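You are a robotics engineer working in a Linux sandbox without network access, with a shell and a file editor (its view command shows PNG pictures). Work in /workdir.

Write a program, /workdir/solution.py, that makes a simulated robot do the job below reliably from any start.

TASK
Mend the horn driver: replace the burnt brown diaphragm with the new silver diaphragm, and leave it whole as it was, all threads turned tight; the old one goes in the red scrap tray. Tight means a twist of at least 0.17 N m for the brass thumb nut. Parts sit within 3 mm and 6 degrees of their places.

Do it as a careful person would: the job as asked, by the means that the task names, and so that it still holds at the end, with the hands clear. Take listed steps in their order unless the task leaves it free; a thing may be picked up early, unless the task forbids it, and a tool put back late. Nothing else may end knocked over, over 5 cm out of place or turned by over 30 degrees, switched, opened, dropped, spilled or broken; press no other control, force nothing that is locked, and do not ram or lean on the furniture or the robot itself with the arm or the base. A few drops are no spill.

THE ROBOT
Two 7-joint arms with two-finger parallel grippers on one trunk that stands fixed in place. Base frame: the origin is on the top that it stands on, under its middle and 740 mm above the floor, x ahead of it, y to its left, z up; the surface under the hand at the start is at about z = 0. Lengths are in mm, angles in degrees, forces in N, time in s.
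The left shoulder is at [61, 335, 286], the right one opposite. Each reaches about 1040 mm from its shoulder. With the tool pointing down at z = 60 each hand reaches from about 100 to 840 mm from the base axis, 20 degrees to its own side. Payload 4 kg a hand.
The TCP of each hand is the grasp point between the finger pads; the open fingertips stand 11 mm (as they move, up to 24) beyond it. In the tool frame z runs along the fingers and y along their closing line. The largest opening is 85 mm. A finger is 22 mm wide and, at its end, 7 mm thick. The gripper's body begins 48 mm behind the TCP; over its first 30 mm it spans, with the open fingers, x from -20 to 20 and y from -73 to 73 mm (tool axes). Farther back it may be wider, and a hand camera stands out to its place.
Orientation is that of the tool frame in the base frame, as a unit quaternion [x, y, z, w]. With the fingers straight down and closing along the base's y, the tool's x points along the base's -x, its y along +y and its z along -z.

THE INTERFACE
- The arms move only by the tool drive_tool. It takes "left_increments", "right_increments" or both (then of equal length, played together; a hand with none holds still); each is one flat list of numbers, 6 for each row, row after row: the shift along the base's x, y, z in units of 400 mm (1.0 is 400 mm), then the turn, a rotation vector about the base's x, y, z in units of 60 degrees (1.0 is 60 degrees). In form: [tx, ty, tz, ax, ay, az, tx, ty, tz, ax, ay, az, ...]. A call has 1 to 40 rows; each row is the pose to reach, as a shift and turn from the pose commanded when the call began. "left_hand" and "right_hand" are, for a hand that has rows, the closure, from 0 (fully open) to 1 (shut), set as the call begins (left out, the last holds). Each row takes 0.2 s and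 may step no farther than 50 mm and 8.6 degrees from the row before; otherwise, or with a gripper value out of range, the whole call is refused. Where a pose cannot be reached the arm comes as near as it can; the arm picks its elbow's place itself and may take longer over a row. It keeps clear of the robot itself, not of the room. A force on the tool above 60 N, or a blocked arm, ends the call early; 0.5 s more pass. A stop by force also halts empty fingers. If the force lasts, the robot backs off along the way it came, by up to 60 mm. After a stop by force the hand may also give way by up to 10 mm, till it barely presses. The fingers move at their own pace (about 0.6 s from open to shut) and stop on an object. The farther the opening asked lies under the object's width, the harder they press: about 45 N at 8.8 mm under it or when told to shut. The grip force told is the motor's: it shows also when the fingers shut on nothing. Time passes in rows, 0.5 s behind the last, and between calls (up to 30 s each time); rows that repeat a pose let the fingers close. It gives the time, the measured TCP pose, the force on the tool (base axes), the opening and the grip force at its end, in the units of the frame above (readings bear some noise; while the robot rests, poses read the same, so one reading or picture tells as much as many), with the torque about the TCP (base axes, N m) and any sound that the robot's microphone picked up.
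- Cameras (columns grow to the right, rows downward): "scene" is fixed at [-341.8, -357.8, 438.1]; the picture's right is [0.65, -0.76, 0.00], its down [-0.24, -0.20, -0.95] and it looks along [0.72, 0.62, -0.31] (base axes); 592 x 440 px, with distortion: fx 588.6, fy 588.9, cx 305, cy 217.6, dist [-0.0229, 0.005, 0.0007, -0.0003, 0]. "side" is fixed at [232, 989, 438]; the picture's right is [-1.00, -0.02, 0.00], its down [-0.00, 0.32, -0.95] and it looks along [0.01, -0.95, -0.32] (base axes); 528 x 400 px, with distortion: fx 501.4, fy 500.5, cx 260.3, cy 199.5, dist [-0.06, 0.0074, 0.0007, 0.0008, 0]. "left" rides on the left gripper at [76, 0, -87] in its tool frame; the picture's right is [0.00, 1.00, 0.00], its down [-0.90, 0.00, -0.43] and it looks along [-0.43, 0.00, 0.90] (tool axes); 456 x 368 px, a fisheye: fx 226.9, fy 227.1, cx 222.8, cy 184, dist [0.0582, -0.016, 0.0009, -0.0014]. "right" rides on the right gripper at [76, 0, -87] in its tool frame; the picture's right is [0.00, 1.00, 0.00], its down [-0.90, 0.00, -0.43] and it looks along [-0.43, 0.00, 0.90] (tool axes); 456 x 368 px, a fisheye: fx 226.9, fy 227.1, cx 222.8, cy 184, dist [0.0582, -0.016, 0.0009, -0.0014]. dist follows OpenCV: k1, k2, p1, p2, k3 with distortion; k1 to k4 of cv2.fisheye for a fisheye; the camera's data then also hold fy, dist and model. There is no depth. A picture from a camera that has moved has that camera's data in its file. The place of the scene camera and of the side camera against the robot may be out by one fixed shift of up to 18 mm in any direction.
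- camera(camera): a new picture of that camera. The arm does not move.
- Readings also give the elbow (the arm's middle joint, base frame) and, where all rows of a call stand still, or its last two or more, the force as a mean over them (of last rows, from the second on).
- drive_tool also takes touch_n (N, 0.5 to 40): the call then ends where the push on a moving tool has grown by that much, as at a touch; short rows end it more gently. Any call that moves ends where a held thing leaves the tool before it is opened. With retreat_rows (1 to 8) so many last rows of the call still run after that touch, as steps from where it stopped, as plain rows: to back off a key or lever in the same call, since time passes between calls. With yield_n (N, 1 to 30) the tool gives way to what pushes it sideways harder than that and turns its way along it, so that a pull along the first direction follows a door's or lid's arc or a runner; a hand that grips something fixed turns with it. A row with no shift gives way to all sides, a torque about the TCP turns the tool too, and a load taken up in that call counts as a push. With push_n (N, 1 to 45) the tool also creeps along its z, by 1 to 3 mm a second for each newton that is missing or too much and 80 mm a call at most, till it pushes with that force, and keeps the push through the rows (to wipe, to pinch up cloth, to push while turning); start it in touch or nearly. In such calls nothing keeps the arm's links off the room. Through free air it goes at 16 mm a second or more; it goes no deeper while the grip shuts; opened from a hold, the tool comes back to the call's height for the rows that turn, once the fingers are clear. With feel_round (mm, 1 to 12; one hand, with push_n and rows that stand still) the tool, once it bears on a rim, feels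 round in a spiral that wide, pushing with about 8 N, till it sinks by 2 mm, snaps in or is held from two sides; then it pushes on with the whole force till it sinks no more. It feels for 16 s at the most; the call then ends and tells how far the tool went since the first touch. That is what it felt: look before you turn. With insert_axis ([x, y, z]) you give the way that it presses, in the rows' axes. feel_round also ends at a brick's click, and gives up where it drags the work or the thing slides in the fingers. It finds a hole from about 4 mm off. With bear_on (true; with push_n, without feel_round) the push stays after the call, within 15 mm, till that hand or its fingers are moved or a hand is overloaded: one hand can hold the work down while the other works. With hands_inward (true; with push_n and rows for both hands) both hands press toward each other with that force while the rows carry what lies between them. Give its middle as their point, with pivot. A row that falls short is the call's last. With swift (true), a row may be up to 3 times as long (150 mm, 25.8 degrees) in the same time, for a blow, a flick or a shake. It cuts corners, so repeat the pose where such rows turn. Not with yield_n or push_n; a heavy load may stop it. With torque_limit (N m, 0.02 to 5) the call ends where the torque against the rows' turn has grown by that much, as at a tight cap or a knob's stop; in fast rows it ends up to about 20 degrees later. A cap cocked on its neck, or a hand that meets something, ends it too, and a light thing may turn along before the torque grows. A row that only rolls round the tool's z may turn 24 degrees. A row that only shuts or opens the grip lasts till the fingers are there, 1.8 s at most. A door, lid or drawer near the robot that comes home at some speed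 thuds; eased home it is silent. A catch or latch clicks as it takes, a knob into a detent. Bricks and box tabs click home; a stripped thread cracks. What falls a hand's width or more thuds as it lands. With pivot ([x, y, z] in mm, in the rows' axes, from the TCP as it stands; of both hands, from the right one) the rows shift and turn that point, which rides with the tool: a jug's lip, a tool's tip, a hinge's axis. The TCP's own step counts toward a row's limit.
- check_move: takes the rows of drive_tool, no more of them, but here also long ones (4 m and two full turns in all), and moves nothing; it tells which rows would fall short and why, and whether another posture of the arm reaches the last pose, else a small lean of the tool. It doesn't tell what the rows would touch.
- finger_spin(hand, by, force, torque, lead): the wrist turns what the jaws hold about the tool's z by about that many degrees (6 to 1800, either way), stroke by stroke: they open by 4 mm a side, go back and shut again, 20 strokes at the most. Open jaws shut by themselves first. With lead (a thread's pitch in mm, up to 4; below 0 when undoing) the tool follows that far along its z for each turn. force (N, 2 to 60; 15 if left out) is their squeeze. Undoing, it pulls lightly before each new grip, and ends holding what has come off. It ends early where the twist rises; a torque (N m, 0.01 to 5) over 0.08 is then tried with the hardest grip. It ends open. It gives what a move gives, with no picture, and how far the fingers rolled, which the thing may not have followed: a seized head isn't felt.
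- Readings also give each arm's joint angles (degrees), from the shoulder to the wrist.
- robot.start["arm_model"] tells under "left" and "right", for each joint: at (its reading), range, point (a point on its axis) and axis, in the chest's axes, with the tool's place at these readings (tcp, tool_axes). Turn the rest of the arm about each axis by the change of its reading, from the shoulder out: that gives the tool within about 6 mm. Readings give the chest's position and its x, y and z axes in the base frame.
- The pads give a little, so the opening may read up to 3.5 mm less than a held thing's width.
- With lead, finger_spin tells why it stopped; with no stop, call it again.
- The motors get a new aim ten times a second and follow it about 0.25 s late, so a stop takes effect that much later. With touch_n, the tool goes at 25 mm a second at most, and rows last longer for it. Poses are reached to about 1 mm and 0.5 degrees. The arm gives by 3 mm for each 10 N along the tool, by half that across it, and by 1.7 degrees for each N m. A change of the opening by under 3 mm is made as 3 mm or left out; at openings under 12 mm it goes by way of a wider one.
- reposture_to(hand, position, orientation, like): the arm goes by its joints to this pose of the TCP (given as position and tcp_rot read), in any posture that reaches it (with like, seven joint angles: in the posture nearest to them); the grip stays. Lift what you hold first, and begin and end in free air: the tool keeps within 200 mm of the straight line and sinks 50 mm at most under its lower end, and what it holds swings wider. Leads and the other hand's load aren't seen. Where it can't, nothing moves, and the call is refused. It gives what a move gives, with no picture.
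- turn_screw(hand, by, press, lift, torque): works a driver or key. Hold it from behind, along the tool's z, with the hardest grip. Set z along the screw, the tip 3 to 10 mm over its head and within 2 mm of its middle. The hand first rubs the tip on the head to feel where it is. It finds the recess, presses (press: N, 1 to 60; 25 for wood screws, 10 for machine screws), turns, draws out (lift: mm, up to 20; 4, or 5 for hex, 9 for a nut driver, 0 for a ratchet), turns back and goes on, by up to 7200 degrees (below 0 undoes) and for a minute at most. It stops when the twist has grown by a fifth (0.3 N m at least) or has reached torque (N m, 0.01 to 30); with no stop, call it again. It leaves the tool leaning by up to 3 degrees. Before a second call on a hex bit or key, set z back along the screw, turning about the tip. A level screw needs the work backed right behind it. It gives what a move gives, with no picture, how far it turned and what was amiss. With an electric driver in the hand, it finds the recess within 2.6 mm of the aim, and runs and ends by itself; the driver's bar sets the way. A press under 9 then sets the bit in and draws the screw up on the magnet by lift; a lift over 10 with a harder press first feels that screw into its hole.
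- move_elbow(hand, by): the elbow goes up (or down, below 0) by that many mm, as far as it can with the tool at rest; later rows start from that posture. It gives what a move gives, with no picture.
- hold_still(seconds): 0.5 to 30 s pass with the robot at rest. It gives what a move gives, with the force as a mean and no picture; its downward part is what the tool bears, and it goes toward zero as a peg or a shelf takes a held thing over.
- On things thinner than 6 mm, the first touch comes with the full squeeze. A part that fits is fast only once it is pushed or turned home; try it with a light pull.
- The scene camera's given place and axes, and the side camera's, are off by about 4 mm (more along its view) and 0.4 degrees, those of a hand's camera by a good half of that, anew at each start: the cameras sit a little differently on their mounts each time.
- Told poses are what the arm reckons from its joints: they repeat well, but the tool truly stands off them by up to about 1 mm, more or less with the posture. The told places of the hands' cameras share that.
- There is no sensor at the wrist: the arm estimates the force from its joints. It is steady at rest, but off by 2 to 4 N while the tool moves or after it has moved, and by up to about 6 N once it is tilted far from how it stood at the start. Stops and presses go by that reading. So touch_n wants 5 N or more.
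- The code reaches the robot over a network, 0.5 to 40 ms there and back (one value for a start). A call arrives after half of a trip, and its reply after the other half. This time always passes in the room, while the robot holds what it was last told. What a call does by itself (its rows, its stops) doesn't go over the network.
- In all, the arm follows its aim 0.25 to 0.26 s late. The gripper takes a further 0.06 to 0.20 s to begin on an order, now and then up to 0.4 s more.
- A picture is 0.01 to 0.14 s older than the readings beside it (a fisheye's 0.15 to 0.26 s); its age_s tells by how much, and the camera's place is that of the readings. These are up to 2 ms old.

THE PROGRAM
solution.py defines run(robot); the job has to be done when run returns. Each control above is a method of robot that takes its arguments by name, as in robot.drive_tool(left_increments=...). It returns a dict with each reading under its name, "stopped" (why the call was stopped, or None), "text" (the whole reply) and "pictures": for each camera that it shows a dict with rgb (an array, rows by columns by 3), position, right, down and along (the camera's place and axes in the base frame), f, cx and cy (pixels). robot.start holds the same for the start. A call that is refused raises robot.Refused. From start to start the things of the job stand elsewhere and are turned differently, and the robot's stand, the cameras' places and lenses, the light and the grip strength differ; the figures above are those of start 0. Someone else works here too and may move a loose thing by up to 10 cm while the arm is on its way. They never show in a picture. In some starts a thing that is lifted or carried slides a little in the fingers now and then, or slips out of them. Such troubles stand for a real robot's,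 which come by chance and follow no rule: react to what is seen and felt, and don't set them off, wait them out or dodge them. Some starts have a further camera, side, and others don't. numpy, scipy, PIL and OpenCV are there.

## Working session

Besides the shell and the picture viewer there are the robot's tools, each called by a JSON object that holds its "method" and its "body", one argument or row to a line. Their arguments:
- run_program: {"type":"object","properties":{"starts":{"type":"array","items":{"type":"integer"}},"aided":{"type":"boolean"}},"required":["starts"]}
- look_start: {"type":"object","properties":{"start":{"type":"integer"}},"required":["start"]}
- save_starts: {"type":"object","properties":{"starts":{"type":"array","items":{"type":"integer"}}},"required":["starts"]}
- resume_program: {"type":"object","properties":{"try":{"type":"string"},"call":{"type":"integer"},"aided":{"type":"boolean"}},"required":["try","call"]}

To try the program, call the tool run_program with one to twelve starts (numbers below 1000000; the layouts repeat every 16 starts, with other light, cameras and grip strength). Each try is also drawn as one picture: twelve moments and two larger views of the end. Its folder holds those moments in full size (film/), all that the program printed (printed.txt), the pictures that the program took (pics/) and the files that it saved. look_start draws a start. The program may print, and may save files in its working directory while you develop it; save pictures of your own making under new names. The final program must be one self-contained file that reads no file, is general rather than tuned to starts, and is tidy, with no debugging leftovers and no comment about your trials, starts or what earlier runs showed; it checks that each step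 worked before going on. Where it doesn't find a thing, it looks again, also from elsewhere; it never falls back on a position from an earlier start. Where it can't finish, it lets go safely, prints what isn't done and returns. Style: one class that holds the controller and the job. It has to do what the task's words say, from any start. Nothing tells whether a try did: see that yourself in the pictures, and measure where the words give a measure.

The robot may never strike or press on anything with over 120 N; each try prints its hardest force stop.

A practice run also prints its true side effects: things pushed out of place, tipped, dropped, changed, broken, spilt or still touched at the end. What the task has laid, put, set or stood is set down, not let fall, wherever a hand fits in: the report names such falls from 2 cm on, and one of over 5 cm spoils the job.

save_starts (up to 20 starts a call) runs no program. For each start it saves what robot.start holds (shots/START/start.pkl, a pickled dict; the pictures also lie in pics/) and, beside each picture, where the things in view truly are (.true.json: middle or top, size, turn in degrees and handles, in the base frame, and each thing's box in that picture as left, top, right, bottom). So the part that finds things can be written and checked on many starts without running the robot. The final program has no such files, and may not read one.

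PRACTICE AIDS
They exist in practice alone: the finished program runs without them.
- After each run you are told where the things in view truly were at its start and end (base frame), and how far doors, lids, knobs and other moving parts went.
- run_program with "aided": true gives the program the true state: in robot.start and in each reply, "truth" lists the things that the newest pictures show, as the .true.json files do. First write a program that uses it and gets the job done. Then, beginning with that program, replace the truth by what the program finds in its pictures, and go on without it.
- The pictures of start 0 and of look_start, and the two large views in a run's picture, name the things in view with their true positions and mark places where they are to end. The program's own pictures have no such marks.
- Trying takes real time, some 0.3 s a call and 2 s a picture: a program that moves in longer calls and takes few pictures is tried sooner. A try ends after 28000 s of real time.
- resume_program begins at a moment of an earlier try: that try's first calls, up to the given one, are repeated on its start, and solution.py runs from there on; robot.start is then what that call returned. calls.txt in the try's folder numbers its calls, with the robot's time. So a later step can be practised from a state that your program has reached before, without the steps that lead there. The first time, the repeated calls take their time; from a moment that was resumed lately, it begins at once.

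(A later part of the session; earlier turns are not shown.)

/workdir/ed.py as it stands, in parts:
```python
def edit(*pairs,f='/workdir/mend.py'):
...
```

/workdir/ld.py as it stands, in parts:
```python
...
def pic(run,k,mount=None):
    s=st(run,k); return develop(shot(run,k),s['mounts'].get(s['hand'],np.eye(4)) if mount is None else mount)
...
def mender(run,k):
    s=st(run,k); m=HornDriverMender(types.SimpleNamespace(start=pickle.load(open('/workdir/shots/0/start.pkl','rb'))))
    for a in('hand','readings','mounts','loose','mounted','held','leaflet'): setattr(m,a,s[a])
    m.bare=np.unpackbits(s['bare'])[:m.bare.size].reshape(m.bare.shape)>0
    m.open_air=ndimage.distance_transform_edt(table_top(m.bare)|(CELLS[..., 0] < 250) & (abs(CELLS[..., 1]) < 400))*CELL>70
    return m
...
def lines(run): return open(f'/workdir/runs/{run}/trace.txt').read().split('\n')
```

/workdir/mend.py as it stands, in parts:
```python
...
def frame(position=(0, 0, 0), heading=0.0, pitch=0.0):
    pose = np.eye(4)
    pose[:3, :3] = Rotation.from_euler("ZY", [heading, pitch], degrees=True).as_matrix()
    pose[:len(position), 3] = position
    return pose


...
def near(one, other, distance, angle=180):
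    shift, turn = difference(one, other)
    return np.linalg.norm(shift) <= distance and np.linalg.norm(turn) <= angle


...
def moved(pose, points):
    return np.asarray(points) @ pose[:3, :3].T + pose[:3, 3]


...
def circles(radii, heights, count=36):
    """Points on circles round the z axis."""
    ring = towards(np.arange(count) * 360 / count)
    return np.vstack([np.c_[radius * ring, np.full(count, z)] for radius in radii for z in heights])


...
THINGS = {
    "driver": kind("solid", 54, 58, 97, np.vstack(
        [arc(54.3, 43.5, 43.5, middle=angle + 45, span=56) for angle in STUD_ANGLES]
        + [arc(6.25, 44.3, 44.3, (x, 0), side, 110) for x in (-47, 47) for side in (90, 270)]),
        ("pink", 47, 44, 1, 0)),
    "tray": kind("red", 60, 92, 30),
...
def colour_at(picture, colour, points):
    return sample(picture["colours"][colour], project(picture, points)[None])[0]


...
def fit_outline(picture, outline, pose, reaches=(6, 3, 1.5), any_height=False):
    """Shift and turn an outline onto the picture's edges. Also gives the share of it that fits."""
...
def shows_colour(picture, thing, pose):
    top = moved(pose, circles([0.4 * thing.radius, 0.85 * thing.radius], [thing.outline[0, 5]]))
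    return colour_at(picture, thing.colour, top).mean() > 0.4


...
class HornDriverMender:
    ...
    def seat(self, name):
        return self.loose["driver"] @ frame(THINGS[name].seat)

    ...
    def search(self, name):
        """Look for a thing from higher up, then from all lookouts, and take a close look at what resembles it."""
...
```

```bash
cd /workdir; sed -n 860,1400p mend.py
```

```text
        taking = self.costs(name, [start], grasps)
        if taking.min() > 10:
            taking = self.costs(name, [start], grasps, hemmed_in=True)
        possible = np.isfinite(taking).any((0, 1))
        if not possible.any():
            raise RuntimeError(f"no hand gets at the {name}")
        grasps, taking = np.array(grasps)[possible], taking[..., possible] + [[0.7 * (hand != self.hand)] for hand in SIDES]

        def best(places, leaving, direct=False):
            total = taking + leaving
            place, hand, grasp = np.unravel_index(total.argmin(), total.shape)
            return SimpleNamespace(hand=list(SIDES)[hand], grasp=grasps[grasp], goal=places[place], direct=direct,
                                   cost=total.min() + RELAY_COST * (not direct))

        if toppled(start):
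            places, onward = self.stages_of_righting(name)
            insecure = [2 * grasp[2, 1] ** 2 + abs(moved(np.linalg.inv(grasp), NUT_HEAD)[0]) / 6 for grasp in grasps]
            route = best(places, self.costs(name, places, grasps) + onward + insecure)
        else:
            leaving = self.costs(name, goals, grasps)
            route = best(goals, leaving, direct=True)
            if route.cost > 2 * RELAY_COST:
                spots = self.spots(name)
                between = self.costs(name, spots, grasps)
                relay = best(spots, between + (between + leaving.min(0)).min((1, 2), keepdims=True))
                route = relay if relay.cost < route.cost else route
        if not np.isfinite(route.cost):
            raise RuntimeError(f"no hand can take the {name} where it belongs")
        return route

    def stages_of_righting(self, name):
        """Poses in which a toppled nut can be set down, and what it costs from each to get the nut upright."""
        spots = self.spots(name)
        places, onward = [], np.zeros((0, 1, 1))
        for resting, tilts in SETTLING_TILTS.items():
            cost = np.zeros((len(spots), 1, 1))
            if places:
                starts = [tipped(spot, resting) for spot in spots]
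                grasps = [grasp for grasp in grasps_of(name, starts[0]) if abs(grasp[1, 1]) > 0.99]
                leaving = (self.costs(name, places, grasps) + onward).min(0) + RELAY_COST
                cost = (self.costs(name, starts, grasps) + leaving).min((1, 2), keepdims=True)
            for tilt in tilts:
                places += [tipped(spot, tilt) for spot in spots]
                onward = np.concatenate([onward, cost + 1.5 * (tilt != resting)])
        return places, onward

    def strain(self, hand, pose, name, heights):
        """How awkward it is for an arm to hold a thing in a pose; infinite where it can't."""
        if pose[2, 2] > 0 or abs(pose[2, 1]) > 0.05:
            return np.inf
        twist, lean = self.to_polar(pose, hand)[3:]
        if not -38 < lean < 62 or abs(twist) > 130 - 1.5 * abs(lean):
            return np.inf
        elbow, wrist = self.arm(hand, pose)
        stretch = np.linalg.norm(wrist - self.shoulders[hand] + [[0, 0, 0], [0, 0, 35]], axis=1)
        forearm = (wrist - elbow) / FOREARM
        bend = np.degrees(np.arccos(np.clip(pose[:3, 2] @ forearm, -1, 1)))
        sideways = abs(towards(lean)[1] * towards(twist)[1])     # much of this flips a wrist that is nearly straight
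        if stretch.min() < REACH[0] or stretch.max() > REACH[1] or bend > 112:
            return np.inf
        hull = hand_hull(2 * THINGS[name].radius + 12)
        bent_down = lean < 0 or pose[2, 2] < forearm[2]
        if sideways > max(0.2, 0.68 * towards(bend)[1] * bent_down) or self.intrusion(hand, pose, hull, heights) > 0:
            return np.inf
        viewing = raised(pose @ frame(-CAMERA_PLACE[:2]), UNKNOWN_HEIGHT)
        hitches = sum(hand == other and (abs(pose - aim) < [0.4, 0.4, 0.4, 30]).all() for other, aim in self.shunned)
        return ((twist / 110) ** 2 + abs(lean) / 20 + ((stretch[0] - 500) / 230) ** 4 + 2 * hitches
                + 5 * (self.intrusion(hand, viewing, hull, heights) > 0) + 20 * (not self.open_air[cell_of(wrist)]))

    def arm(self, hand, pose):
        """Where elbow and wrist are, with the elbow up."""
        wrist = moved(pose, [0, 0, -HAND])
        along = wrist - self.shoulders[hand]
        length = np.linalg.norm(along)
        along /= length
        up = [0, 0, 1] - along[2] * along
        ahead = min((length ** 2 + UPPER_ARM ** 2 - FOREARM ** 2) / (2 * length), UPPER_ARM)
        return self.shoulders[hand] + ahead * along + np.sqrt(UPPER_ARM ** 2 - ahead ** 2) * up / np.linalg.norm(up), wrist

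    def intrusion(self, hand, pose, hull, heights):
        """How deep hand or arm would be in what stands on the table."""
        elbow, wrist = self.arm(hand, pose)
        links = np.vstack([np.linspace(wrist, elbow, 12), np.linspace(elbow, self.shoulders[hand], 16)[:10]])
        underside = (links[:, None] + [[0, 0, -48], [0, 45, -25], [0, -45, -25], [45, 0, -25], [-45, 0, -25]])
        points = np.vstack([moved(pose, hull), underside.reshape(-1, 3)])
        return (heights[cell_of(points)] - points[:, 2]).max()

    # ------------------------------------------------------------------------------------- looking

    def look(self):
        self.readings = self.robot.hold_still(seconds=0.5)
        picture = develop(self.robot.camera(camera=self.hand)["pictures"][self.hand],
                          self.mounts.get(self.hand, np.eye(4)))
        self.bare |= ndimage.binary_opening(from_above(picture, 0, picture["colours"]["table"])[0] > 0.5)
        self.blank_leaflet(picture)
        return picture

    def blank_leaflet(self, picture):
        """Keep the drawings on the leaflet from being taken for parts."""
        if self.leaflet is not None:
            covered = np.zeros(picture["image"].shape[:2], np.uint8)
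            cv2.fillConvexPoly(covered, cv2.convexHull(project(picture, leaflet_points(self.leaflet)).astype(np.int32)), 1)
            picture["colours"]["seen"] &= (covered == 0) | picture["colours"]["table"]

    def blank_nuts(self, picture, sought):
        """Keep the other nuts from being taken for the one that is sought."""
        for name in set(NUTS) & {*self.loose, *self.mounted} - {sought}:
            covered = cv2.dilate(nut_silhouette(picture, self.where(name)), np.ones((5, 5), np.uint8))
            picture["colours"]["seen"] &= (covered == 0) | picture["colours"]["table"]

    def look_around(self):
        for hand in [self.hand] if self.held else sorted(SIDES, key=lambda hand: hand != self.hand):
            self.switch_to(hand)
            for lookout in LOOKOUTS:
                self.travel(self.from_polar(*lookout))
                yield self.look()

    def look_at(self, pose, tool, extent, aside=(0, 0)):
        """A picture, with the tool turned as given, that shows so much round a pose clear of the fingers."""
        height = max(150, 3.3 * extent)
        camera = pose[:3, 3] + tool[:3, 2] * height / tool[2, 2] + tool[:3, :2] @ aside
        self.travel(shifted(tool, camera - moved(tool, CAMERA_PLACE)))
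        return self.look()

    def easy_tool(self, pose):
        """A turn of the tool in which the working hand can look at a pose."""
        away = pose[:2, 3] - self.shoulders[self.hand][:2]
        return tool_frame(pose[:3, 3], bearing(away), np.interp(np.linalg.norm(away), [100, 280, 750, 1050], [-20, 0, 0, 40]))

    def note(self, name, pose):
        self.loose[name] = pose
        self.bare |= distance_to(middle(name, pose)) < THINGS[name].extent + 20

    def room_for(self, name):
        """The cells on which a thing can be: those not taken by the robot or by something else."""
        allowed = np.all([distance_to(foot) > 90 for foot in (*self.shoulders.values(), (0, 0))], 0)
        for other, pose in self.loose.items():
            if other not in (name, "tray") and name not in ("tray", "driver"):
                allowed &= distance_to(middle(other, pose)) > THINGS[other].radius + 5
        return allowed

    def recognise(self, picture, name, up_on_driver=False):
        """The pose of a thing that stands on the table or in the tray, or else loose on the driver; or None."""
        thing, allowed = THINGS[name], self.room_for(name)
        self.surroundings[name] = from_above(picture, 0, picture["colours"]["table"])[0] > 0.5
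        if name in NUTS:
            self.blank_nuts(picture, name)
        if up_on_driver and name not in NUTS:
            return find_askew(picture, thing, self.seat(name))
        if up_on_driver:
            allowed = distance_to(self.loose["driver"][:, 3]) < THINGS["cover"].radius
        score, place = find_blob(picture, thing, allowed, COVER_TOP * up_on_driver)
        pose = frame((*place, COVER_TOP * up_on_driver)) if score > 0.35 else None
        if pose is None or thing.outline is None:
            return pose
        if "tray" in self.loose and near(pose, self.loose["tray"], TRAY_INSIDE):
            pose = raised(pose, TRAY_FLOOR)
        rough = self.hand not in self.mounts
        ground = pose[2, 3]
        if thing.mark:
            body = arc(thing.radius, *thing.outline[0, 4:])
            fits = [fit_outline(picture, body, shifted(pose, start), any_height=rough) for start in circles([0, 5], [0], 4)[3:]]
            pose = find_heading(picture, thing, max(fits, key=lambda fit: fit[1])[0])
            if pose is None:
                return None
        pose, share = fit_outline(picture, thing.outline, pose, any_height=rough)
        return raised(pose, ground - pose[2, 3]) if share > 0.3 or name in NUTS else None

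    def sight(self, name, tool=None):
        """Look at a thing and note its pose. Gives the picture if it was where expected, else None."""
        expected, thing = self.loose[name], THINGS[name]
        tool = self.easy_tool(expected) if tool is None else tool
        picture = self.look_at(frame(middle(name, expected)), tool, thing.extent)
        pose = self.recognise(picture, name, on_driver(expected))
        if pose is not None and name in NUTS:
            ground = frame(pose[:3, 3], bearing((ground_under(expected) if toppled(expected) else self.easy_tool(pose))[:, 0]))
            aslant = self.look_at(frame(middle(name, pose)), tool, thing.extent, (55, 0))
            self.blank_nuts(aslant, name)
            pose = find_attitude(picture, aslant, ground)
        if pose is None:
            self.search(name)
            return None
        if not toppled(pose):
            period = 360 / thing.mark[3] if thing.mark else 1
            pose = pose @ frame(heading=period * round(wrap(bearing(expected[:, 1]) - bearing(pose[:, 1])) / period))
        self.note(name, pose)
        return picture if near(pose, expected, 8, 20 if toppled(pose) else 8) else None

    def confirm(self, name):
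        """Find a thing where it now stands. Gives the picture."""
        for _ in range(4):
            picture = self.sight(name)
            if picture is not None:
                return picture
        raise RuntimeError(f"the {name} can't be made out well enough")

    def follow(self, name, goal, grasp):
        """Look again at the thing on which a goal lies. Gives the goal, moved along with that thing."""
        self.aim = goal @ grasp
        goal = np.linalg.inv(self.loose[name]) @ goal
        for _ in range(4):
            if self.sight(name, self.loose[name] @ goal @ grasp) is not None:
                return self.loose[name] @ goal
        raise RuntimeError(f"the {name} can't be made out well enough")

    def search(self, name):
        """Look for a thing from higher up, then from all lookouts, and take a close look at what resembles it."""
        thing = THINGS[name]

        def pictures():
            for known in (name, "driver"):
                if known in self.loose:
                    yield self.look_at(self.loose[known], self.easy_tool(self.loose[known]), 115, (40, 0))
            yield from self.look_around()

        for picture in pictures():
            in_front = CELLS[..., 0] > np.where(SIDES[self.hand] * CELLS[..., 1] < -150, 200, -40)
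            score, place = find_blob(picture, thing, self.room_for(name) & in_front)
            if score > 0.3:
                guess = frame((*place, thing.height / 2))
                pose = self.recognise(self.look_at(guess, self.easy_tool(guess), thing.extent, (15, 0)), name)
                if pose is not None:
                    return self.note(name, pose)
        raise RuntimeError(f"the {name} is nowhere to be seen")

    def is_seated(self, *names):
        """Whether parts are seen in their places in the driver."""
        picture = self.confirm("driver")
        for name in names:
            thing = THINGS[name]
            pose, share = fit_outline(picture, thing.outline, self.seat(name), (3, 1.5))
            in_place = near(pose, self.seat(name), 2.5, 4 if thing.mark else 180)
            if share < 0.3 or not in_place or not shows_colour(picture, thing, pose):
                return False
        return True

    def calibrate(self):
        """Find how the working hand's camera sits, from pictures of the driver taken from several sides."""
        self.confirm("driver")
        flange = raised(self.loose["driver"], 45)
        views = []
        for twist, extent, aside in ((0, 45, (60, 0)), (0, 80, (20, 50)), (-90, 60, (20, 0)), (-90, 50, (60, -30)),
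                                     (0, 60, (20, -50)), (90, 60, (20, 0)), (90, 50, (60, 30))):
            picture = self.look_at(flange, frame(heading=twist) @ self.easy_tool(flange), extent, aside)
            pose = self.recognise(picture, "driver")
            if pose is not None and near(pose, self.loose["driver"], 25, 4):
                views.append((picture, pose))
        if len(views) < 5:
            raise RuntimeError("the driver isn't seen from enough sides")
        mount, share = fit_mount(*zip(*views))
        if share < 0.5:
            raise RuntimeError("the pictures of the driver don't agree")
        self.mounts[self.hand] = mount

    # -------------------------------------------------------------------------------------- moving

    def reading(self, name):
        return self.readings[f"{self.hand}_{name}"]

    def tool(self):
        pose = frame(self.reading("position"))
        pose[:3, :3] = Rotation.from_quat(self.reading("tcp_rot")).as_matrix()
        return pose

    def call(self, control, **arguments):
        self.readings = getattr(self.robot, control)(hand=self.hand, **arguments)

    def expect_at(self, pose):
        if self.readings["stopped"] or not near(self.tool(), pose, 6, 3):
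            raise RuntimeError(self.readings["stopped"] or f"the {self.hand} hand fell short of its pose")

    def to_polar(self, pose, hand):
        wrist = moved(pose, [0, 0, -HAND])
        away = wrist[:2] - self.shoulders[hand][:2]
        return np.array([-SIDES[hand] * bearing(away), np.linalg.norm(away), wrist[2],
                         -SIDES[hand] * wrap(bearing(pose[:, 0]) - bearing(away)), bearing([-pose[2, 2], pose[2, 0]])])

    def from_polar(self, swing, distance, height, twist, lean):
        """The tool's pose for a place of the wrist, which is drawn in or out as far as the arm's reach demands."""
        shoulder, inward = self.shoulders[self.hand], -SIDES[self.hand]
        distance = np.clip(distance, *np.sqrt(np.maximum(np.square(REACH) - (height - shoulder[2]) ** 2, 0)))
        wrist = shoulder[:2] + distance * towards(inward * swing)
        return tool_frame((*wrist, height), inward * (swing + twist), lean) @ frame((0, 0, HAND))

    def rest(self):
        self.travel(self.from_polar(*REST))

    def switch_to(self, hand):
        if hand != self.hand:
            self.rest()
            self.hand = hand

    def drive(self, poses, step=25, turn_step=7, opening=None, **options):
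        """Go straight from pose to pose. Gives the reason if the robot stopped on the way."""
        path = []
        for start, end in zip([self.tool(), *poses], poses):
            shift, turn = difference(start, end)
            count = int(max(np.linalg.norm(shift) / step, np.linalg.norm(turn) / turn_step)) + 1
            for part in np.linspace(0, 1, count + 1)[1:]:
                pose = nudge([0, 0, 0, *part * turn]) @ start
                pose[:3, 3] = start[:3, 3] + part * shift
                path.append(pose)
        if opening is not None:
            options[f"{self.hand}_hand"] = float(np.clip(1 - opening / 85, 0, 1))
        for first in range(0, len(path), 22):
            piece = path[first:first + 22]
            rows = [np.concatenate(difference(self.tool(), pose)) / np.repeat([400, 60], 3) for pose in piece + piece[-1:]]
            self.readings = self.robot.drive_tool(**{f"{self.hand}_increments": np.round(rows, 6).ravel().tolist()}, **options)
            if self.readings["stopped"] or not near(self.tool(), piece[-1], 10, 1.5):
                break
        return self.readings["stopped"]

    def set_opening(self, opening):
        self.drive([self.tool()] * 3, opening=opening)

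    def rise(self, height):
        self.drive([raised(self.tool(), height)], step=6)

    def travel(self, goal, opening=None):
        """Go over whatever is in the way to a pose, or to as low above it as is safe."""
        ends = np.array([self.to_polar(pose, self.hand) for pose in (self.tool(), goal)])
        ends[0, 3] += 360 * round((self.reading("joint angles")[6] - ends[0, 3]) / 360)
        stations = list(ends)
        if ends[:, 4].min() < 10 and ends[:, 4].max() > 12:     # twist the tool while it leans little
            between = ends[0] + (ends[1] - ends[0]) * (10 - ends[0, 4]) / (ends[1, 4] - ends[0, 4])
            stations.insert(1, np.r_[between[:3], ends[ends[:, 4].argmax(), 3], 10])
        path = np.vstack([ends[0]] + [np.linspace(start, end, int((abs(end - start) / [2, 18, 20, 5, 4]).max()) + 2)[1:]
                                      for start, end in zip(stations, stations[1:])])
        hull = hand_hull(opening or self.reading("grip_width"))
        if self.held is not None:
            underside = circles(np.linspace(0, THINGS[self.held.name].extent, 4), [0])
            hull = np.vstack([hull, moved(np.linalg.inv(self.held.grasp), underside)])
        heights = np.maximum(ndimage.maximum_filter(self.heights(), 7), 30) + 12
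        floor = np.array([place[2] + self.intrusion(self.hand, self.from_polar(*place), hull, heights) for place in path])
        ends[1, 2] = max(ends[1, 2], floor[-1])
        path[:, 2] = np.maximum(path[:, 2], ndimage.maximum_filter1d(floor, 3))
        path = np.vstack([path, ends[1]])
        for piece in np.split(path, np.flatnonzero(np.diff(abs(path[:, 3] - path[0, 3]) // 42)) + 1):
            self.drive([self.from_polar(*place) for place in piece])
            self.expect_held()
            self.expect_at(self.from_polar(*piece[-1]))
            if abs(self.reading("joint angles")[2]) > 18:      # turning the tool swings the elbow aside
                self.call("move_elbow", by=200)
        if opening is not None:
            self.set_opening(opening)

    def home_in(self, pose):
        """Bring the fingertips to a pose exactly: by equal slanting steps, so that no joint reverses in the last."""
        slant = np.r_[2 * towards(bearing(pose[:3, 3] - self.shoulders[self.hand]) + 90), 5]
        if self.drive([shifted(pose, 3 * slant), shifted(pose, 2 * slant)], step=5, touch_n=15):
            self.expect_held()
            self.rise(20)
            raise RuntimeError("the hand met something on its way down")
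        for left in (1, 0):
            tips = [0, 0, fingertip(self.reading("grip_width"))]
            self.drive([shifted(self.tool(), moved(pose, tips) + left * slant - moved(self.tool(), tips))], step=3)
        self.expect_held()
        self.expect_at(pose)

    def lower(self, pose):
        """Go straight down to the height of a pose, or until something is touched. Gives the way that is left."""
        for force in (7, 10):
            left = (self.tool() - pose)[2, 3]
            if force == 7 or left > 4:
                self.drive([raised(self.tool(), -left)], step=2, touch_n=force)
                self.expect_held()
        return (self.tool() - pose)[2, 3]


def run(robot):
    HornDriverMender(robot).run()
```

```bash
cd /workdir; cat t22.py; echo ------; cat ld.py; echo ------; cat tail.py; echo -----; cat droptest.py; echo -----; cat ev.py; echo ----; cat ed.py; ls runs | tail -30
```

```text
from ev import *
import time,re,mend
for s in sys.argv[1:]:
    r=f'012_start{s}'; L=lines(r); o=[]; done=set()
    for i,l in enumerate(L):
        q=re.search(r'> is_seated \((new diaphragm|ring|cover)\)',l) or re.search(r'> insert',l)
        if not q: continue
        P=[x for x in L[i:i+30] if 'PIC' in x]
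        if not P: continue
        k=int(P[0].split()[-1]); m=mender(r,k); name=q[1] if 'seated' in l else m.held.name
        if 'nut' in name or (name,'seated' in l) in done: continue
        done.add((name,'seated' in l)); t=time.time(); p=pic(r,k)
        for n in [name]+(['old diaphragm'] if name[0]=='n' and 'insert' in l else []):
            A=find_askew(p,THINGS[n],m.seat(n))
            o.append(f"{n[:3]}{'+' if 'seated' in l else '-'}:"+('None' if A is None else f"{(np.linalg.inv(m.seat(n))@A)[:3,3].round().astype(int)} {fit_outline(p,THINGS[n].outline,A,(1.5,))[1]:.2f}"))
    print(s,round(time.time()-t,1),' '.join(o),flush=True)
------
import pickle,glob,json,types,importlib
from mend import *
from PIL import Image,ImageDraw
np.set_printoptions(precision=2,suppress=True,linewidth=200)
def shot(run,k):
    f=sorted([x for x in glob.glob(f'/workdir/runs/{run}/pics/*.png') if '/000_' not in x],key=lambda x:int(x.split('/')[-1].split('_')[0]))[-npics(run):][k-1]
    s=json.load(open(f[:-4]+'.json')); s['rgb']=np.array(Image.open(f).convert('RGB')); return s
def st(run,k): return pickle.load(open(f'/workdir/runs/{run}/s_{k:03d}.pkl','rb'))
def pic(run,k,mount=None):
    s=st(run,k); return develop(shot(run,k),s['mounts'].get(s['hand'],np.eye(4)) if mount is None else mount)
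def npics(run): return len(glob.glob(f'/workdir/runs/{run}/s_*.pkl'))
def mender(run,k):
    s=st(run,k); m=HornDriverMender(types.SimpleNamespace(start=pickle.load(open('/workdir/shots/0/start.pkl','rb'))))
    for a in('hand','readings','mounts','loose','mounted','held','leaflet'): setattr(m,a,s[a])
    m.bare=np.unpackbits(s['bare'])[:m.bare.size].reshape(m.bare.shape)>0
    m.open_air=ndimage.distance_transform_edt(table_top(m.bare)|(CELLS[..., 0] < 250) & (abs(CELLS[..., 1]) < 400))*CELL>70
    return m
def f(v): return 'None' if v is None else f"<{v[0,3]:.1f} {v[1,3]:.1f} {v[2,3]:.1f} h{bearing(v[:,0]):.1f}>"
def outline_px(p,outline,pose):
    eye = moved(np.linalg.inv(pose), p["pose"][:3, 3])
    facing = ((eye[:2] - outline[:, :2]) * outline[:, 2:4]).sum(1) > 0
    return project(p,moved(pose,np.c_[outline[:, :2], np.where(facing, outline[:, 4], outline[:, 5])]))
def crop(p,c,r,size=450,marks=(),text=''):
    x,y=int(c[0])-r,int(c[1])-r; s=size/(2*r)
    im=Image.fromarray(np.asarray(p['rgb'])).crop((x,y,x+2*r,y+2*r)).resize((size,size),Image.BICUBIC); d=ImageDraw.Draw(im)
    for pts,col in zip(marks,['red','cyan','yellow','magenta']):
        for q in pts:
            u,v=(q[0]+.5-x)*s,(q[1]+.5-y)*s; d.ellipse((u-1,v-1,u+1,v+1),fill=col)
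    d.text((3,3),str(text),fill='yellow'); return im
def sheet(ims,cols=3,out='/tmp/m.png'):
    w,h=ims[0].size; M=Image.new('RGB',(w*min(cols,len(ims)),h*((len(ims)+cols-1)//cols)))
    for k,i in enumerate(ims): M.paste(i,((k%cols)*w,(k//cols)*h))
    M.save(out)
def truth(run,k):
    t=st(run,k)['truth']; return t if isinstance(t,list) else t['things']
def lines(run): return open(f'/workdir/runs/{run}/trace.txt').read().split('\n')
------


# ------------------------------------------------------------------ DEV LOGGING
import pickle, time, traceback
np.set_printoptions(precision=1, suppress=True, linewidth=250)
_T = open("trace.txt", "w"); _D = [0]; _N = [0]; _P = []; _M = [None]; _t = [0.0]; _CAP = [5000]


def _f(v):
    if isinstance(v, np.ndarray) and v.shape == (4, 4):
        return f"<{v[0,3]:.1f} {v[1,3]:.1f} {v[2,3]:.1f} h{bearing(v[:,0]):.1f} t{np.degrees(np.arccos(min(1,abs(v[2,2])))):.1f}>"
    if isinstance(v, dict): return "pic"
    if isinstance(v, SimpleNamespace): return "{" + " ".join(f"{k}={_f(x)}" for k, x in vars(v).items() if k in ("hand", "goal", "direct", "grasp", "name", "colour")) + "}"
    if isinstance(v, (tuple, list)): return "(" + ", ".join(map(_f, v[:6])) + ")"
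    if isinstance(v, np.ndarray): return str(v) if v.size < 8 else "arr"
    if isinstance(v, (float, np.floating)): return f"{v:.2f}"
    if callable(v): return "fn"
    return str(v)


def _log(s):
    _T.write(" " * _D[0] + s + "\n"); _T.flush()


def _wrap(fn, name, skip):
    def w(*a, **k):
        _log(f"> {name} {_f(a[skip:])}"); _D[0] += 1
        try:
            r = fn(*a, **k)
        except Exception as e:
            _D[0] -= 1; _log(f"! {name} {e}"); raise
        _D[0] -= 1
        if r is not None: _log(f"< {name} {_f(r)}")
        return r
    return w


for _n in ("unscrew take_off scrap install screw_on final_twist reach_for lift_out set_aside set_down insert release plan "
           "recognise sight search is_seated calibrate home_in lower survey rest holds_fast hard_twist spin_on tighten bring_to_seat").split():
    if hasattr(HornDriverMender, _n): setattr(HornDriverMender, _n, _wrap(getattr(HornDriverMender, _n), _n, 1))
_fo = fit_outline


def fit_outline(picture, outline, pose, *a, **k):
    r = _fo(picture, outline, pose, *a, **k); _log(f"= fit {_f(pose)} -> {_f(r)}"); return r


_fa = find_attitude


def find_attitude(a, b, g):
    r = _fa(a, b, g)
    _log("= att None" if r is None else f"= att {middle('nut 1', r)} tilt {np.degrees(np.arccos(r[2, 2])):.0f} dir {bearing(r[:, 2]):.0f} {nut_overlap(a, r)[0]:.2f} {nut_overlap(b, r)[0]:.2f}"); return r


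class _Proxy:
    def __init__(s, robot): s.r = robot; s.start = robot.start; s.Refused = robot.Refused

    def __getattr__(s, name):
        def call(**k):
            _N[0] += 1
            if _t[0] > _CAP[0]: raise TimeoutError("cap")
            try:
                r = getattr(s.r, name)(**k)
            except s.r.Refused as e:
                _log(f"#{_N[0]} {name} REFUSED {e}"); raise
            m = _M[0]; h = m.hand
            if name == "camera":
                _P.append(dict(n=_N[0], truth=r.get("truth"), hand=h, readings={a: b for a, b in m.readings.items() if a != "pictures"},
                               mounts=dict(m.mounts), loose=dict(m.loose), mounted=set(m.mounted), held=m.held, leaflet=m.leaflet,
                               bare=np.packbits(m.bare)))
                pickle.dump(_P[-1], open(f"s_{len(_P):03d}.pkl", "wb"))
                _log(f"#{_N[0]} PIC {len(_P)}")
            elif f"{h}_position" in r:
                p = frame(r[f"{h}_position"]); p[:3, :3] = Rotation.from_quat(r[f"{h}_tcp_rot"]).as_matrix(); _t[0] = r["time_s"]
                extra = {a: b for a, b in k.items() if "increments" not in a and a not in ("hand", "position", "orientation")}
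                text = " TEXT " + " ".join(l for l in r["text"].split("\n") if not l.startswith(("left_", "right_", "time", "chest"))) if name == "finger_spin" or "feel_round" in k or "sound" in r["text"] or "heard" in r["text"] else ""
                _log(f"#{_N[0]} {r['time_s']:.0f}s {name[:5]} {_f(p)} F{np.array(r[h + '_wrist_force'])} Tz{r[h + '_torque'][2]} w{r[h + '_grip_width']} g{r[h + '_grasp_force']} "
                     f"J{np.round(r[h + '_joint angles']).astype(int)} {extra or ''}{' STOP ' + r['stopped'] if r['stopped'] else ''}{text}")
            return r
        return call


def run(robot):
    _M[0] = HornDriverMender(_Proxy(robot)); t0 = time.time()
    try:
        _M[0].run()
    except Exception:
        _log(traceback.format_exc()); print("CRASH", traceback.format_exc()[-300:])
    print(f"{_N[0]} calls {len(_P)} pics {_t[0]:.0f}s sim {time.time() - t0:.0f}s real")
-----


def _drop_test(self):
    _CAP[0] = 2600
    rng = np.random.default_rng(int(abs(self.readings["left_position"][0] * 10)))
    for title, step, *a in [("raise", self.raise_hands), ("survey", self.survey), ("un", self.unscrew, "nut 1")]:
        if not self.attempt(title, step, *a): return

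    def upright():
        for _ in range(6):
            if not toppled(self.loose["nut 1"]): return
            self.set_on_table(self.pick("nut 1").goal); self.confirm("nut 1")
        raise RuntimeError("not upright")

    def drop(k):
        self.pick("nut 1", lambda: self.spots("nut 1"))
        d = self.loose["driver"][:2, 3]
        if k == 0: xy = d + 69 * towards(rng.uniform(0, 360))
        elif k == 1:
            u = np.clip(moved(np.linalg.inv(self.leaflet), [*d, 0])[0] + rng.choice([-130, 130]), -180, 180)
            xy = moved(self.leaflet, [u, -125, 0])[:2]
        else: xy = d + 130 * towards(bearing(self.shoulders[self.hand][:2] - d) + rng.uniform(-50, 50))
        self.travel(tool_frame((*xy, 70), bearing(xy - self.shoulders[self.hand][:2]) + rng.uniform(-25, 25), 22))
        self.set_opening(40); self.readings = self.robot.hold_still(seconds=3)
        try: self.expect_held()
        except RuntimeError: pass

    for k in range(3):
        if _t[0] > 1300: break
        self.attempt("drop", drop, k)
        ok = self.attempt("right", upright); print("drop", k, ok, round(_t[0]))
        if not ok: return
    if not self.attempt("screw", self.screw_on, "nut 1"): return
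    self.reach_for("nut 1"); print("loose", [round(self.hard_twist("nut 1"), 2) for _ in range(3)])
    for _ in range(5):
        self.reach_for("nut 1")
        if self.spin_on(150): break
    for name in NUTS[:2]:
        self.reach_for(name); print("tight", [round(float(self.hard_twist(name)), 2) for _ in range(3)])
    print(self.is_seated("cover", *NUTS)); self.rest()


HornDriverMender.run = _drop_test
-----
import sys
from ld import *
# list truth changes of things not explained by being held; and hitch context
def hist(r,key):
    last=None
    for k in range(1,npics(r)+1):
        T=sorted((tuple(int(v) for v in t['centre']),t['tilt']) for t in truth(r,k) if key in t['name'] and 'centre' in t and (t['centre'][2]<30 or key!='nut'))
        new=[t for t in T if t not in (last or set())]; last=(last or set())|set(T)
        if new: print(k,new,end='; ')
    print()
def ctx(r,pat,n=10,after=0):
    L=[l for l in lines(r) if 'hold_' not in l and '> recogn' not in l and '> plan' not in l]; i=[i for i,l in enumerate(L) if pat in l][0]
    import re
    for l in L[i-n:i+1+after]: print(re.sub(r' +',' ',l).replace(' t0.0','').replace('[ ','[').replace(' ]',']')[:210])
----
def edit(*pairs,f='/workdir/mend.py'):
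    s=open(f).read()
    for a,b in zip(pairs[::2],pairs[1::2]):
        if isinstance(a,tuple):
            assert s.count(a[0])==1,('start',a[0],s.count(a[0])); i=s.index(a[0]); j=s.index(a[1],i+1); s=s[:i]+b+s[j:]
        else:
            assert s.count(a)==1,(a,s.count(a)); s=s.replace(a,b)
    open(f,'w').write(s)
010_start40
010_start41
010_start45
010_start46
011_start13
011_start4
012_start1
012_start15
012_start16
012_start2
012_start21
012_start22
012_start23
012_start25
012_start26
012_start28
012_start30
012_start4
013_start0
013_start11
013_start12
013_start18
013_start20
013_start29
013_start3
013_start5
013_start6
013_start7
013_start8
013_start9
```

```bash
cd /workdir; cat > t23.py <<'E'
from ev import *
import re
for s in sys.argv[1:]:
    r=f'012_start{s}'; L=lines(r); o=[]; done=set()
    for i,l in enumerate(L):
        q=re.search(r'> is_seated \((new diaphragm|ring|cover|pad)\)',l) or re.search(r'> insert',l)
        if not q: continue
        P=[x for x in L[i:i+30] if 'PIC' in x]
        if not P: continue
        k=int(P[0].split()[-1]); m=mender(r,k)
        if 'seated' not in l and m.held is None: continue
        name=q[1] if 'seated' in l else m.held.name
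        if (name[:3],'seated' in l) in done: continue
        done.add((name[:3],'seated' in l)); p=pic(r,k)
        for n in [name]+(['old diaphragm'] if name[:2]=='ne' and 'insert' in l else [])+(['pad'] if name[0]=='r' and 'insert' in l else []):
            T=THINGS[n]; pose,share=fit_outline(p,T.outline,m.seat(n),(3,1.5))
            top = moved(pose, circles([0.4 * T.radius, 0.85 * T.radius], [T.outline[0, 5]]))
            mk=-1
            if T.mark:
                c,rad,h,cnt,first=T.mark
                mk=colour_at(p,c,moved(pose@frame(heading=first),circles([rad-2,rad,rad+2],[h],cnt))).mean()
            o.append(f"{n[:3]}{'+' if 'seated' in l else '-'}:{int(near(pose,m.seat(n),2.5,4 if T.mark else 180))} s{share:.2f} c{colour_at(p,T.colour,top).mean():.2f} m{mk:.2f}")
    print(s,' | '.join(o),flush=True)
E
timeout 500 python t23.py 1 15 16 2 21 22 23 25 26 28 30 4
```

```text
1 new-:0 s0.39 c0.99 m0.00 | old-:0 s0.39 c0.00 m0.00 | new+:1 s0.73 c1.00 m1.00 | rin-:1 s0.23 c0.00 m0.00 | pad-:1 s0.12 c0.00 m-1.00 | rin+:1 s0.82 c1.00 m1.00 | pad+:1 s0.96 c1.00 m-1.00 | cov-:1 s0.34 c0.00 m0.00 | cov+:1 s0.97 c1.00 m1.00 | nut-:1 s0.11 c0.00 m-1.00
15 new-:1 s0.74 c0.67 m0.00 | old-:1 s0.74 c0.00 m0.00 | new+:1 s0.78 c1.00 m1.00 | rin-:1 s0.19 c0.00 m0.00 | pad-:1 s0.09 c0.00 m-1.00 | rin+:1 s0.86 c1.00 m1.00 | pad+:1 s0.98 c1.00 m-1.00 | cov-:1 s0.31 c0.00 m0.00 | cov+:1 s0.93 c1.00 m1.00 | nut-:1 s0.10 c0.00 m-1.00
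16 new-:1 s0.64 c1.00 m0.00 | old-:1 s0.64 c0.00 m0.00 | new+:1 s0.64 c0.99 m1.00 | rin-:1 s0.21 c0.00 m0.00 | pad-:1 s0.04 c0.00 m-1.00 | rin+:1 s0.82 c1.00 m1.00 | pad+:1 s1.00 c1.00 m-1.00 | cov-:1 s0.36 c0.00 m0.00 | cov+:1 s0.94 c1.00 m1.00 | nut-:1 s0.10 c0.00 m-1.00
2 new-:1 s0.81 c0.99 m0.00 | old-:1 s0.81 c0.00 m0.00 | new+:1 s0.86 c1.00 m0.89 | rin-:1 s0.24 c0.00 m0.00 | pad-:1 s0.21 c0.00 m-1.00 | rin+:1 s0.89 c1.00 m1.00 | pad+:1 s0.95 c1.00 m-1.00 | cov-:1 s0.32 c0.00 m0.00 | cov+:1 s0.95 c1.00 m1.00 | nut-:1 s0.14 c0.00 m-1.00
21 new-:1 s0.45 c1.00 m0.00 | old-:1 s0.45 c0.00 m0.00 | new+:1 s0.73 c1.00 m1.00 | rin+:1 s0.19 c0.00 m0.00 | rin-:1 s0.17 c0.00 m0.00 | pad-:1 s0.02 c0.00 m-1.00 | pad+:1 s1.00 c1.00 m-1.00
22 new-:1 s0.54 c1.00 m0.00 | old-:1 s0.54 c0.00 m0.00 | new+:1 s0.74 c1.00 m1.00 | rin-:1 s0.17 c0.00 m0.00 | pad-:0 s0.42 c0.00 m-1.00 | rin+:1 s0.88 c1.00 m1.00 | pad+:1 s1.00 c1.00 m-1.00 | cov-:1 s0.31 c0.00 m0.00 | cov+:1 s0.93 c1.00 m1.00 | nut-:1 s0.10 c0.00 m-1.00
23 new-:1 s0.72 c1.00 m0.00 | old-:1 s0.72 c0.00 m0.00 | new+:1 s0.81 c1.00 m1.00 | rin-:1 s0.12 c0.00 m0.00 | pad-:1 s0.00 c0.00 m-1.00 | rin+:1 s0.76 c1.00 m1.00 | pad+:1 s1.00 c1.00 m-1.00
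25 new-:1 s0.54 c1.00 m0.00 | old-:1 s0.54 c0.00 m0.00 | new+:1 s0.78 c1.00 m1.00 | rin-:1 s0.25 c0.00 m0.00 | pad-:1 s0.19 c0.00 m-1.00 | rin+:1 s0.84 c1.00 m1.00 | pad+:1 s1.00 c1.00 m-1.00 | cov-:1 s0.29 c0.00 m0.00 | cov+:1 s0.93 c1.00 m1.00 | nut-:1 s0.09 c0.00 m-1.00
26 new-:1 s0.73 c0.98 m0.00 | old-:1 s0.73 c0.00 m0.00 | new+:1 s0.84 c1.00 m1.00 | rin-:1 s0.23 c0.00 m0.00 | pad-:1 s0.11 c0.00 m-1.00 | rin+:1 s0.84 c1.00 m1.00 | pad+:1 s0.95 c1.00 m-1.00 | cov-:1 s0.39 c0.00 m0.00 | cov+:1 s0.95 c1.00 m1.00 | nut-:1 s0.10 c0.00 m-1.00
28 new-:1 s0.64 c1.00 m0.00 | old-:1 s0.64 c0.00 m0.00 | new+:1 s0.74 c1.00 m1.00 | rin-:1 s0.19 c0.00 m0.00 | pad-:1 s0.07 c0.00 m-1.00 | rin+:1 s0.82 c1.00 m1.00 | pad+:1 s1.00 c1.00 m-1.00
30 new-:1 s0.66 c0.96 m0.00 | old-:1 s0.66 c0.00 m0.00 | new+:1 s0.66 c1.00 m1.00 | rin-:1 s0.21 c0.00 m0.00 | pad-:1 s0.18 c0.00 m-1.00 | rin+:1 s0.83 c1.00 m1.00 | pad+:1 s1.00 c1.00 m-1.00 | cov-:1 s0.32 c0.00 m0.00 | cov+:1 s0.96 c1.00 m1.00 | nut-:1 s0.16 c0.00 m-1.00
4 new-:1 s0.64 c1.00 m0.00 | old-:1 s0.64 c0.00 m0.00 | new+:1 s0.76 c1.00 m1.00 | rin-:1 s0.18 c0.00 m0.00 | pad-:1 s0.07 c0.00 m-1.00 | rin+:1 s0.84 c1.00 m1.00 | pad+:1 s1.00 c1.00 m-1.00 | cov-:1 s0.28 c0.00 m0.00 | cov+:1 s0.97 c1.00 m1.00
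```

```bash
cd /workdir; cat > /tmp/e.py <<'E'
from ed import edit
edit(('def shows_colour(','def find_askew'),'''def shows_colours(picture, thing, pose):
    """Whether a thing's top and its marks have their colours where a pose puts them."""
    patches = [(thing.colour, moved(pose, circles([0.4 * thing.radius, 0.85 * thing.radius], [thing.outline[0, 5]])))]
    if thing.mark:
        colour, radius, height, count, first = thing.mark
        patches.append((colour, moved(pose @ frame(heading=first), circles(radius + np.arange(-2, 3), [height], count))))
    return all(colour_at(picture, colour, points).mean() > 0.4 for colour, points in patches)


''')
E
python /tmp/e.py 2>&1 || (cp /tmp/e.py . && python e.py); sed -i 's/shows_colour(/shows_colours(/g' mend.py; grep -n shows_colour mend.py; sed -i "s/name=q\[1\] if 'seated' in l else m.held.name/name=q[1] if 'seated' in l else (m.held.name if m.held else 'nut')/" t22.py; (timeout 400 python t22.py 1 15 16 > /tmp/a.txt &) ; timeout 500 python t8.py 2>&1 | tail -60; cat /tmp/a.txt
```

```text
382:def shows_colours(picture, thing, pose):
398:    pose, share = max(fits, key=lambda fit: fit[1] * shows_colours(picture, thing, fit[0]))
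399:    return pose if share > 0.4 and on_driver(pose) and shows_colours(picture, thing, pose) else None
1096:            if share < 0.3 or not in_place or not shows_colours(picture, thing, pose):
0 8 s nut1:r tw-6>-2[322. 160.] | nut2:r tw-12>5[410. 165.] | nut3:r tw-5>-12[250. 245.] | nut4:r tw-14>-6[205.  -2.] | covr:r tw-9>5[ 342. -200.] | ring:r tw-9>-0[ 188. -108.] | oldm:r tw-9>15[379.  -9.] | newm:r* tw-21>76[345. 252.] | newm:r tw-64>-9 | ring:r tw-0>-9 | covr:r tw5>-9 | nut1:r tw-2>-6 | nut2:r tw5>-12 | nut3:r tw-12>-5 | nut4:r tw-6>-14
1 7 s nut1:r tw9>0[ 452. -108.] | nut2:r tw-12>-7[ 532. -272.] | nut3:r tw13>-7[ 620. -260.] | nut4:r tw13>12[ 480. -192.] | covr:r tw43>-12[358. -60.] | ring:r tw43>-7[ 422. -282.] | !!no hand can take the old diaphragm where it belongs | newm:r tw-63>43 | ring:r tw-7>43 | covr:r tw-12>43 | nut1:r tw0>9 | nut2:r tw-7>-12 | nut3:r tw-7>13 | nut4:r tw12>13
2 8 s nut1:r tw15>-12[ 548. -222.] | nut2:r tw15>13[385.  20.] | nut3:r tw10>13[ 460. -210.] | nut4:r tw-10>3[298.  30.] | covr:r tw45>-2[ 490. -312.] | ring:r tw45>11[ 602. -148.] | !!no hand can take the old diaphragm where it belongs | newm:r tw129>-45 | ring:r tw11>45 | covr:r tw-2>45 | nut1:r tw-12>15 | nut2:r tw13>15 | nut3:r tw13>10 | nut4:r tw3>-10
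3 8 s nut1:r tw-2>-0[528. -60.] | nut2:r tw-8>4[ 475. -130.] | nut3:r tw-2>-10[470.  10.] | nut4:r tw-9>13[188. 208.] | covr:r tw-5>11[ 580. -152.] | ring:r tw-5>14[170. 108.] | oldm:r tw-5>-13[ 302. -108.] | newm:l tw-30>-94 | ring:r tw14>-5 | covr:r tw11>-5 | nut1:r tw-0>-2 | nut2:r tw4>-8 | nut3:r tw-10>-2 | nut4:r tw13>-9
4 8 s nut1:r tw4>0[250.  -2.] | nut2:r tw-3>-10[265. 245.] | nut3:r tw4>-3[335. 218.] | nut4:r tw-4>-13[170.  25.] | covr:r tw0>11[ 540. -165.] | ring:r tw0>-6[170. -80.] | oldm:r tw0>-2[ 347. -150.] | newm:r* tw63>73[330. 312.] | newm:r tw-67>0 | ring:r tw-6>0 | covr:r tw11>0 | nut1:r tw0>4 | nut2:r tw-10>-3 | nut3:r tw-3>4 | nut4:r tw-13>-4
5 8 s nut1:r tw-11>-1[500. -62.] | nut2:r tw14>2[ 440. -128.] | nut3:r tw-9>-10[482.  22.] | nut4:r tw12>-13[382. -32.] | covr:r tw-14>5[608. -78.] | ring:r tw-14>-19[395.  58.] | oldm:r tw-14>3[217. -89.] | newm:r tw60>-14 | ring:r tw-19>-14 | covr:r tw5>-14 | nut1:r tw-1>-11 | nut2:r tw2>14 | nut3:r tw-10>-9 | nut4:r tw-13>12
6 9 s nut1:r tw3>6[378. 110.] | nut2:r tw13>-5[315. 222.] | nut3:r tw11>-0[340. 162.] | nut4:r tw7>-13[230. 242.] | covr:r tw-21>9[462. 175.] | ring:r tw-21>-34[198. -48.] | oldm:l tw-6>27[  39. -148.] | newm:l* tw6>-28[382. 288.] | newm:r tw-2>69 | ring:r tw-34>-21 | covr:r tw9>-21 | nut1:r tw6>3 | nut2:r tw-5>13 | nut3:r tw-0>11 | nut4:r tw-13>7
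7 8 s nut1:r tw10>-0[498. -75.] | nut2:r tw2>-9[422. -40.] | nut3:r tw9>14[170. 125.] | nut4:r tw2>5[ 450. -150.] | covr:r tw6>11[ 565. -158.] | ring:r tw6>20[195.  32.] | oldm:r tw6>-13[ 277. -125.] | !!no hand can take the new diaphragm where it belongs | ring:r tw20>6 | covr:r tw11>6 | nut1:r tw-0>10 | nut2:r tw-9>2 | nut3:r tw14>9 | nut4:r tw5>2
8 8 s nut1:r tw-1>-6[430. -60.] | nut2:r tw-4>10[ 492. -175.] | nut3:r tw-6>-10[ 542. -248.] | nut4:r tw2>14[410.  28.] | covr:r tw28>-3[ 635. -302.] | ring:r tw28>1[ 485. -338.] | !!no hand can take the old diaphragm where it belongs | newm:l tw83>-4 | ring:r tw1>28 | covr:r tw-3>28 | nut1:r tw-6>-1 | nut2:r tw10>-4 | nut3:r tw-10>-6 | nut4:r tw14>2
9 8 s nut1:r tw7>-0[482. -82.] | nut2:r tw13>9[ 540. -150.] | nut3:r tw7>-9[468.   5.] | nut4:r tw12>-9[400. -52.] | covr:r tw10>9[392.  82.] | ring:r tw10>-9[ 535. -258.] | !!no hand can take the old diaphragm where it belongs | !!no hand can take the new diaphragm where it belongs | ring:r tw-9>10 | covr:r tw9>10 | nut1:r tw-0>7 | nut2:r tw9>13 | nut3:r tw-9>7 | nut4:r tw-9>12
10 8 s nut1:r tw-12>-5[405. -88.] | nut2:r tw-11>-9[460.  -2.] | nut3:r tw14>-5[ 525. -292.] | nut4:r tw-7>-7[ 608. -262.] | covr:r tw-41>11[352.   5.] | ring:r tw-41>14[480. 102.] | !!no hand can take the old diaphragm where it belongs | newm:l tw113>-26 | ring:l tw2>64 | covr:l tw-18>64 | nut1:l tw-20>8 | nut2:l tw-10>0 | nut3:r tw-5>14 | nut4:r tw-7>-7
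11 8 s nut1:r tw-12>3[ 508. -100.] | nut2:r tw14>-8[455. -22.] | nut3:r tw12>12[390.  38.] | nut4:r tw-10>12[ 568. -165.] | covr:r tw16>-1[300.  95.] | ring:r tw16>-5[ 548. -285.] | !!no hand can take the old diaphragm where it belongs | newm:r tw-1>-74 | ring:r tw-5>16 | covr:r tw-1>16 | nut1:r tw3>-12 | nut2:r tw-8>14 | nut3:r tw12>12 | nut4:r tw12>-10
12 7 s nut1:r tw-12>-3[478. -60.] | nut2:r tw-11>-3[ 650. -302.] | nut3:r tw13>-4[ 382. -115.] | nut4:r tw-6>-26[ 458. -135.] | covr:r tw-42>-15[385.  -8.] | ring:r tw-42>-13[ 680. -182.] | !!no hand can take the old diaphragm where it belongs | newm:r tw57>-42 | ring:r tw-13>-42 | covr:r tw-15>-42 | nut1:r tw-3>-12 | nut2:r tw-3>-11 | nut3:r tw-4>13 | nut4:r tw-26>-6
13 8 s nut1:r tw5>-2[300. 122.] | nut2:r tw12>2[ 488. -105.] | nut3:r tw6>7[345.  45.] | nut4:r tw11>-5[520.  -8.] | covr:r tw8>-10[398. -48.] | ring:r tw8>-12[198.  92.] | oldm:l tw-77>15[711. 154.] | newm:r tw-27>8 | ring:r tw-12>8 | covr:r tw-10>8 | nut1:r tw-2>5 | nut2:r tw2>12 | nut3:r tw7>6 | nut4:r tw-5>11
14 8 s nut1:l tw-4>-3[492.  50.] | nut2:l tw-12>-9[405.  50.] | nut3:l tw-8>-14[432. -35.] | nut4:l tw-9>10[ 448. -125.] | covr:l tw-38>4[342. -92.] | ring:l tw-38>-10[530. -62.] | !!no hand can take the old diaphragm where it belongs | !!no hand can take the new diaphragm where it belongs | ring:l tw-10>-38 | covr:l tw4>-38 | nut1:l tw-3>-4 | nut2:l tw-9>-12 | nut3:l tw-14>-8 | nut4:l tw10>-9
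15 7 s nut1:r tw-5>0[518. -70.] | nut2:r tw3>9[ 520. -158.] | nut3:r tw-2>-14[ 600. -198.] | nut4:r tw0>1[ 442. -115.] | covr:r tw29>-8[ 518. -265.] | ring:r tw29>-13[350. -60.] | !!no hand can take the old diaphragm where it belongs | newm:r tw46>29 | ring:r tw-13>29 | covr:r tw-8>29 | nut1:r tw0>-5 | nut2:r tw9>3 | nut3:r tw-14>-2 | nut4:r tw1>0
1 2.4 new-:None old-:None new+:[ 1  0 -3] 0.91 rin-:None rin+:[ 0  0 -1] 0.86 cov-:None cov+:[0 0 0] 0.96
15 2.4 new-:None old-:None new+:[ 1  0 -2] 0.81 rin-:None rin+:[ 1  0 -1] 0.88 cov-:None cov+:[0 0 0] 0.94
16 2.3 new-:None old-:None new+:[-1  0 -2] 0.70 rin-:None rin+:[ 0 -1 -1] 0.83 cov-:None cov+:[0 0 0] 0.93
```

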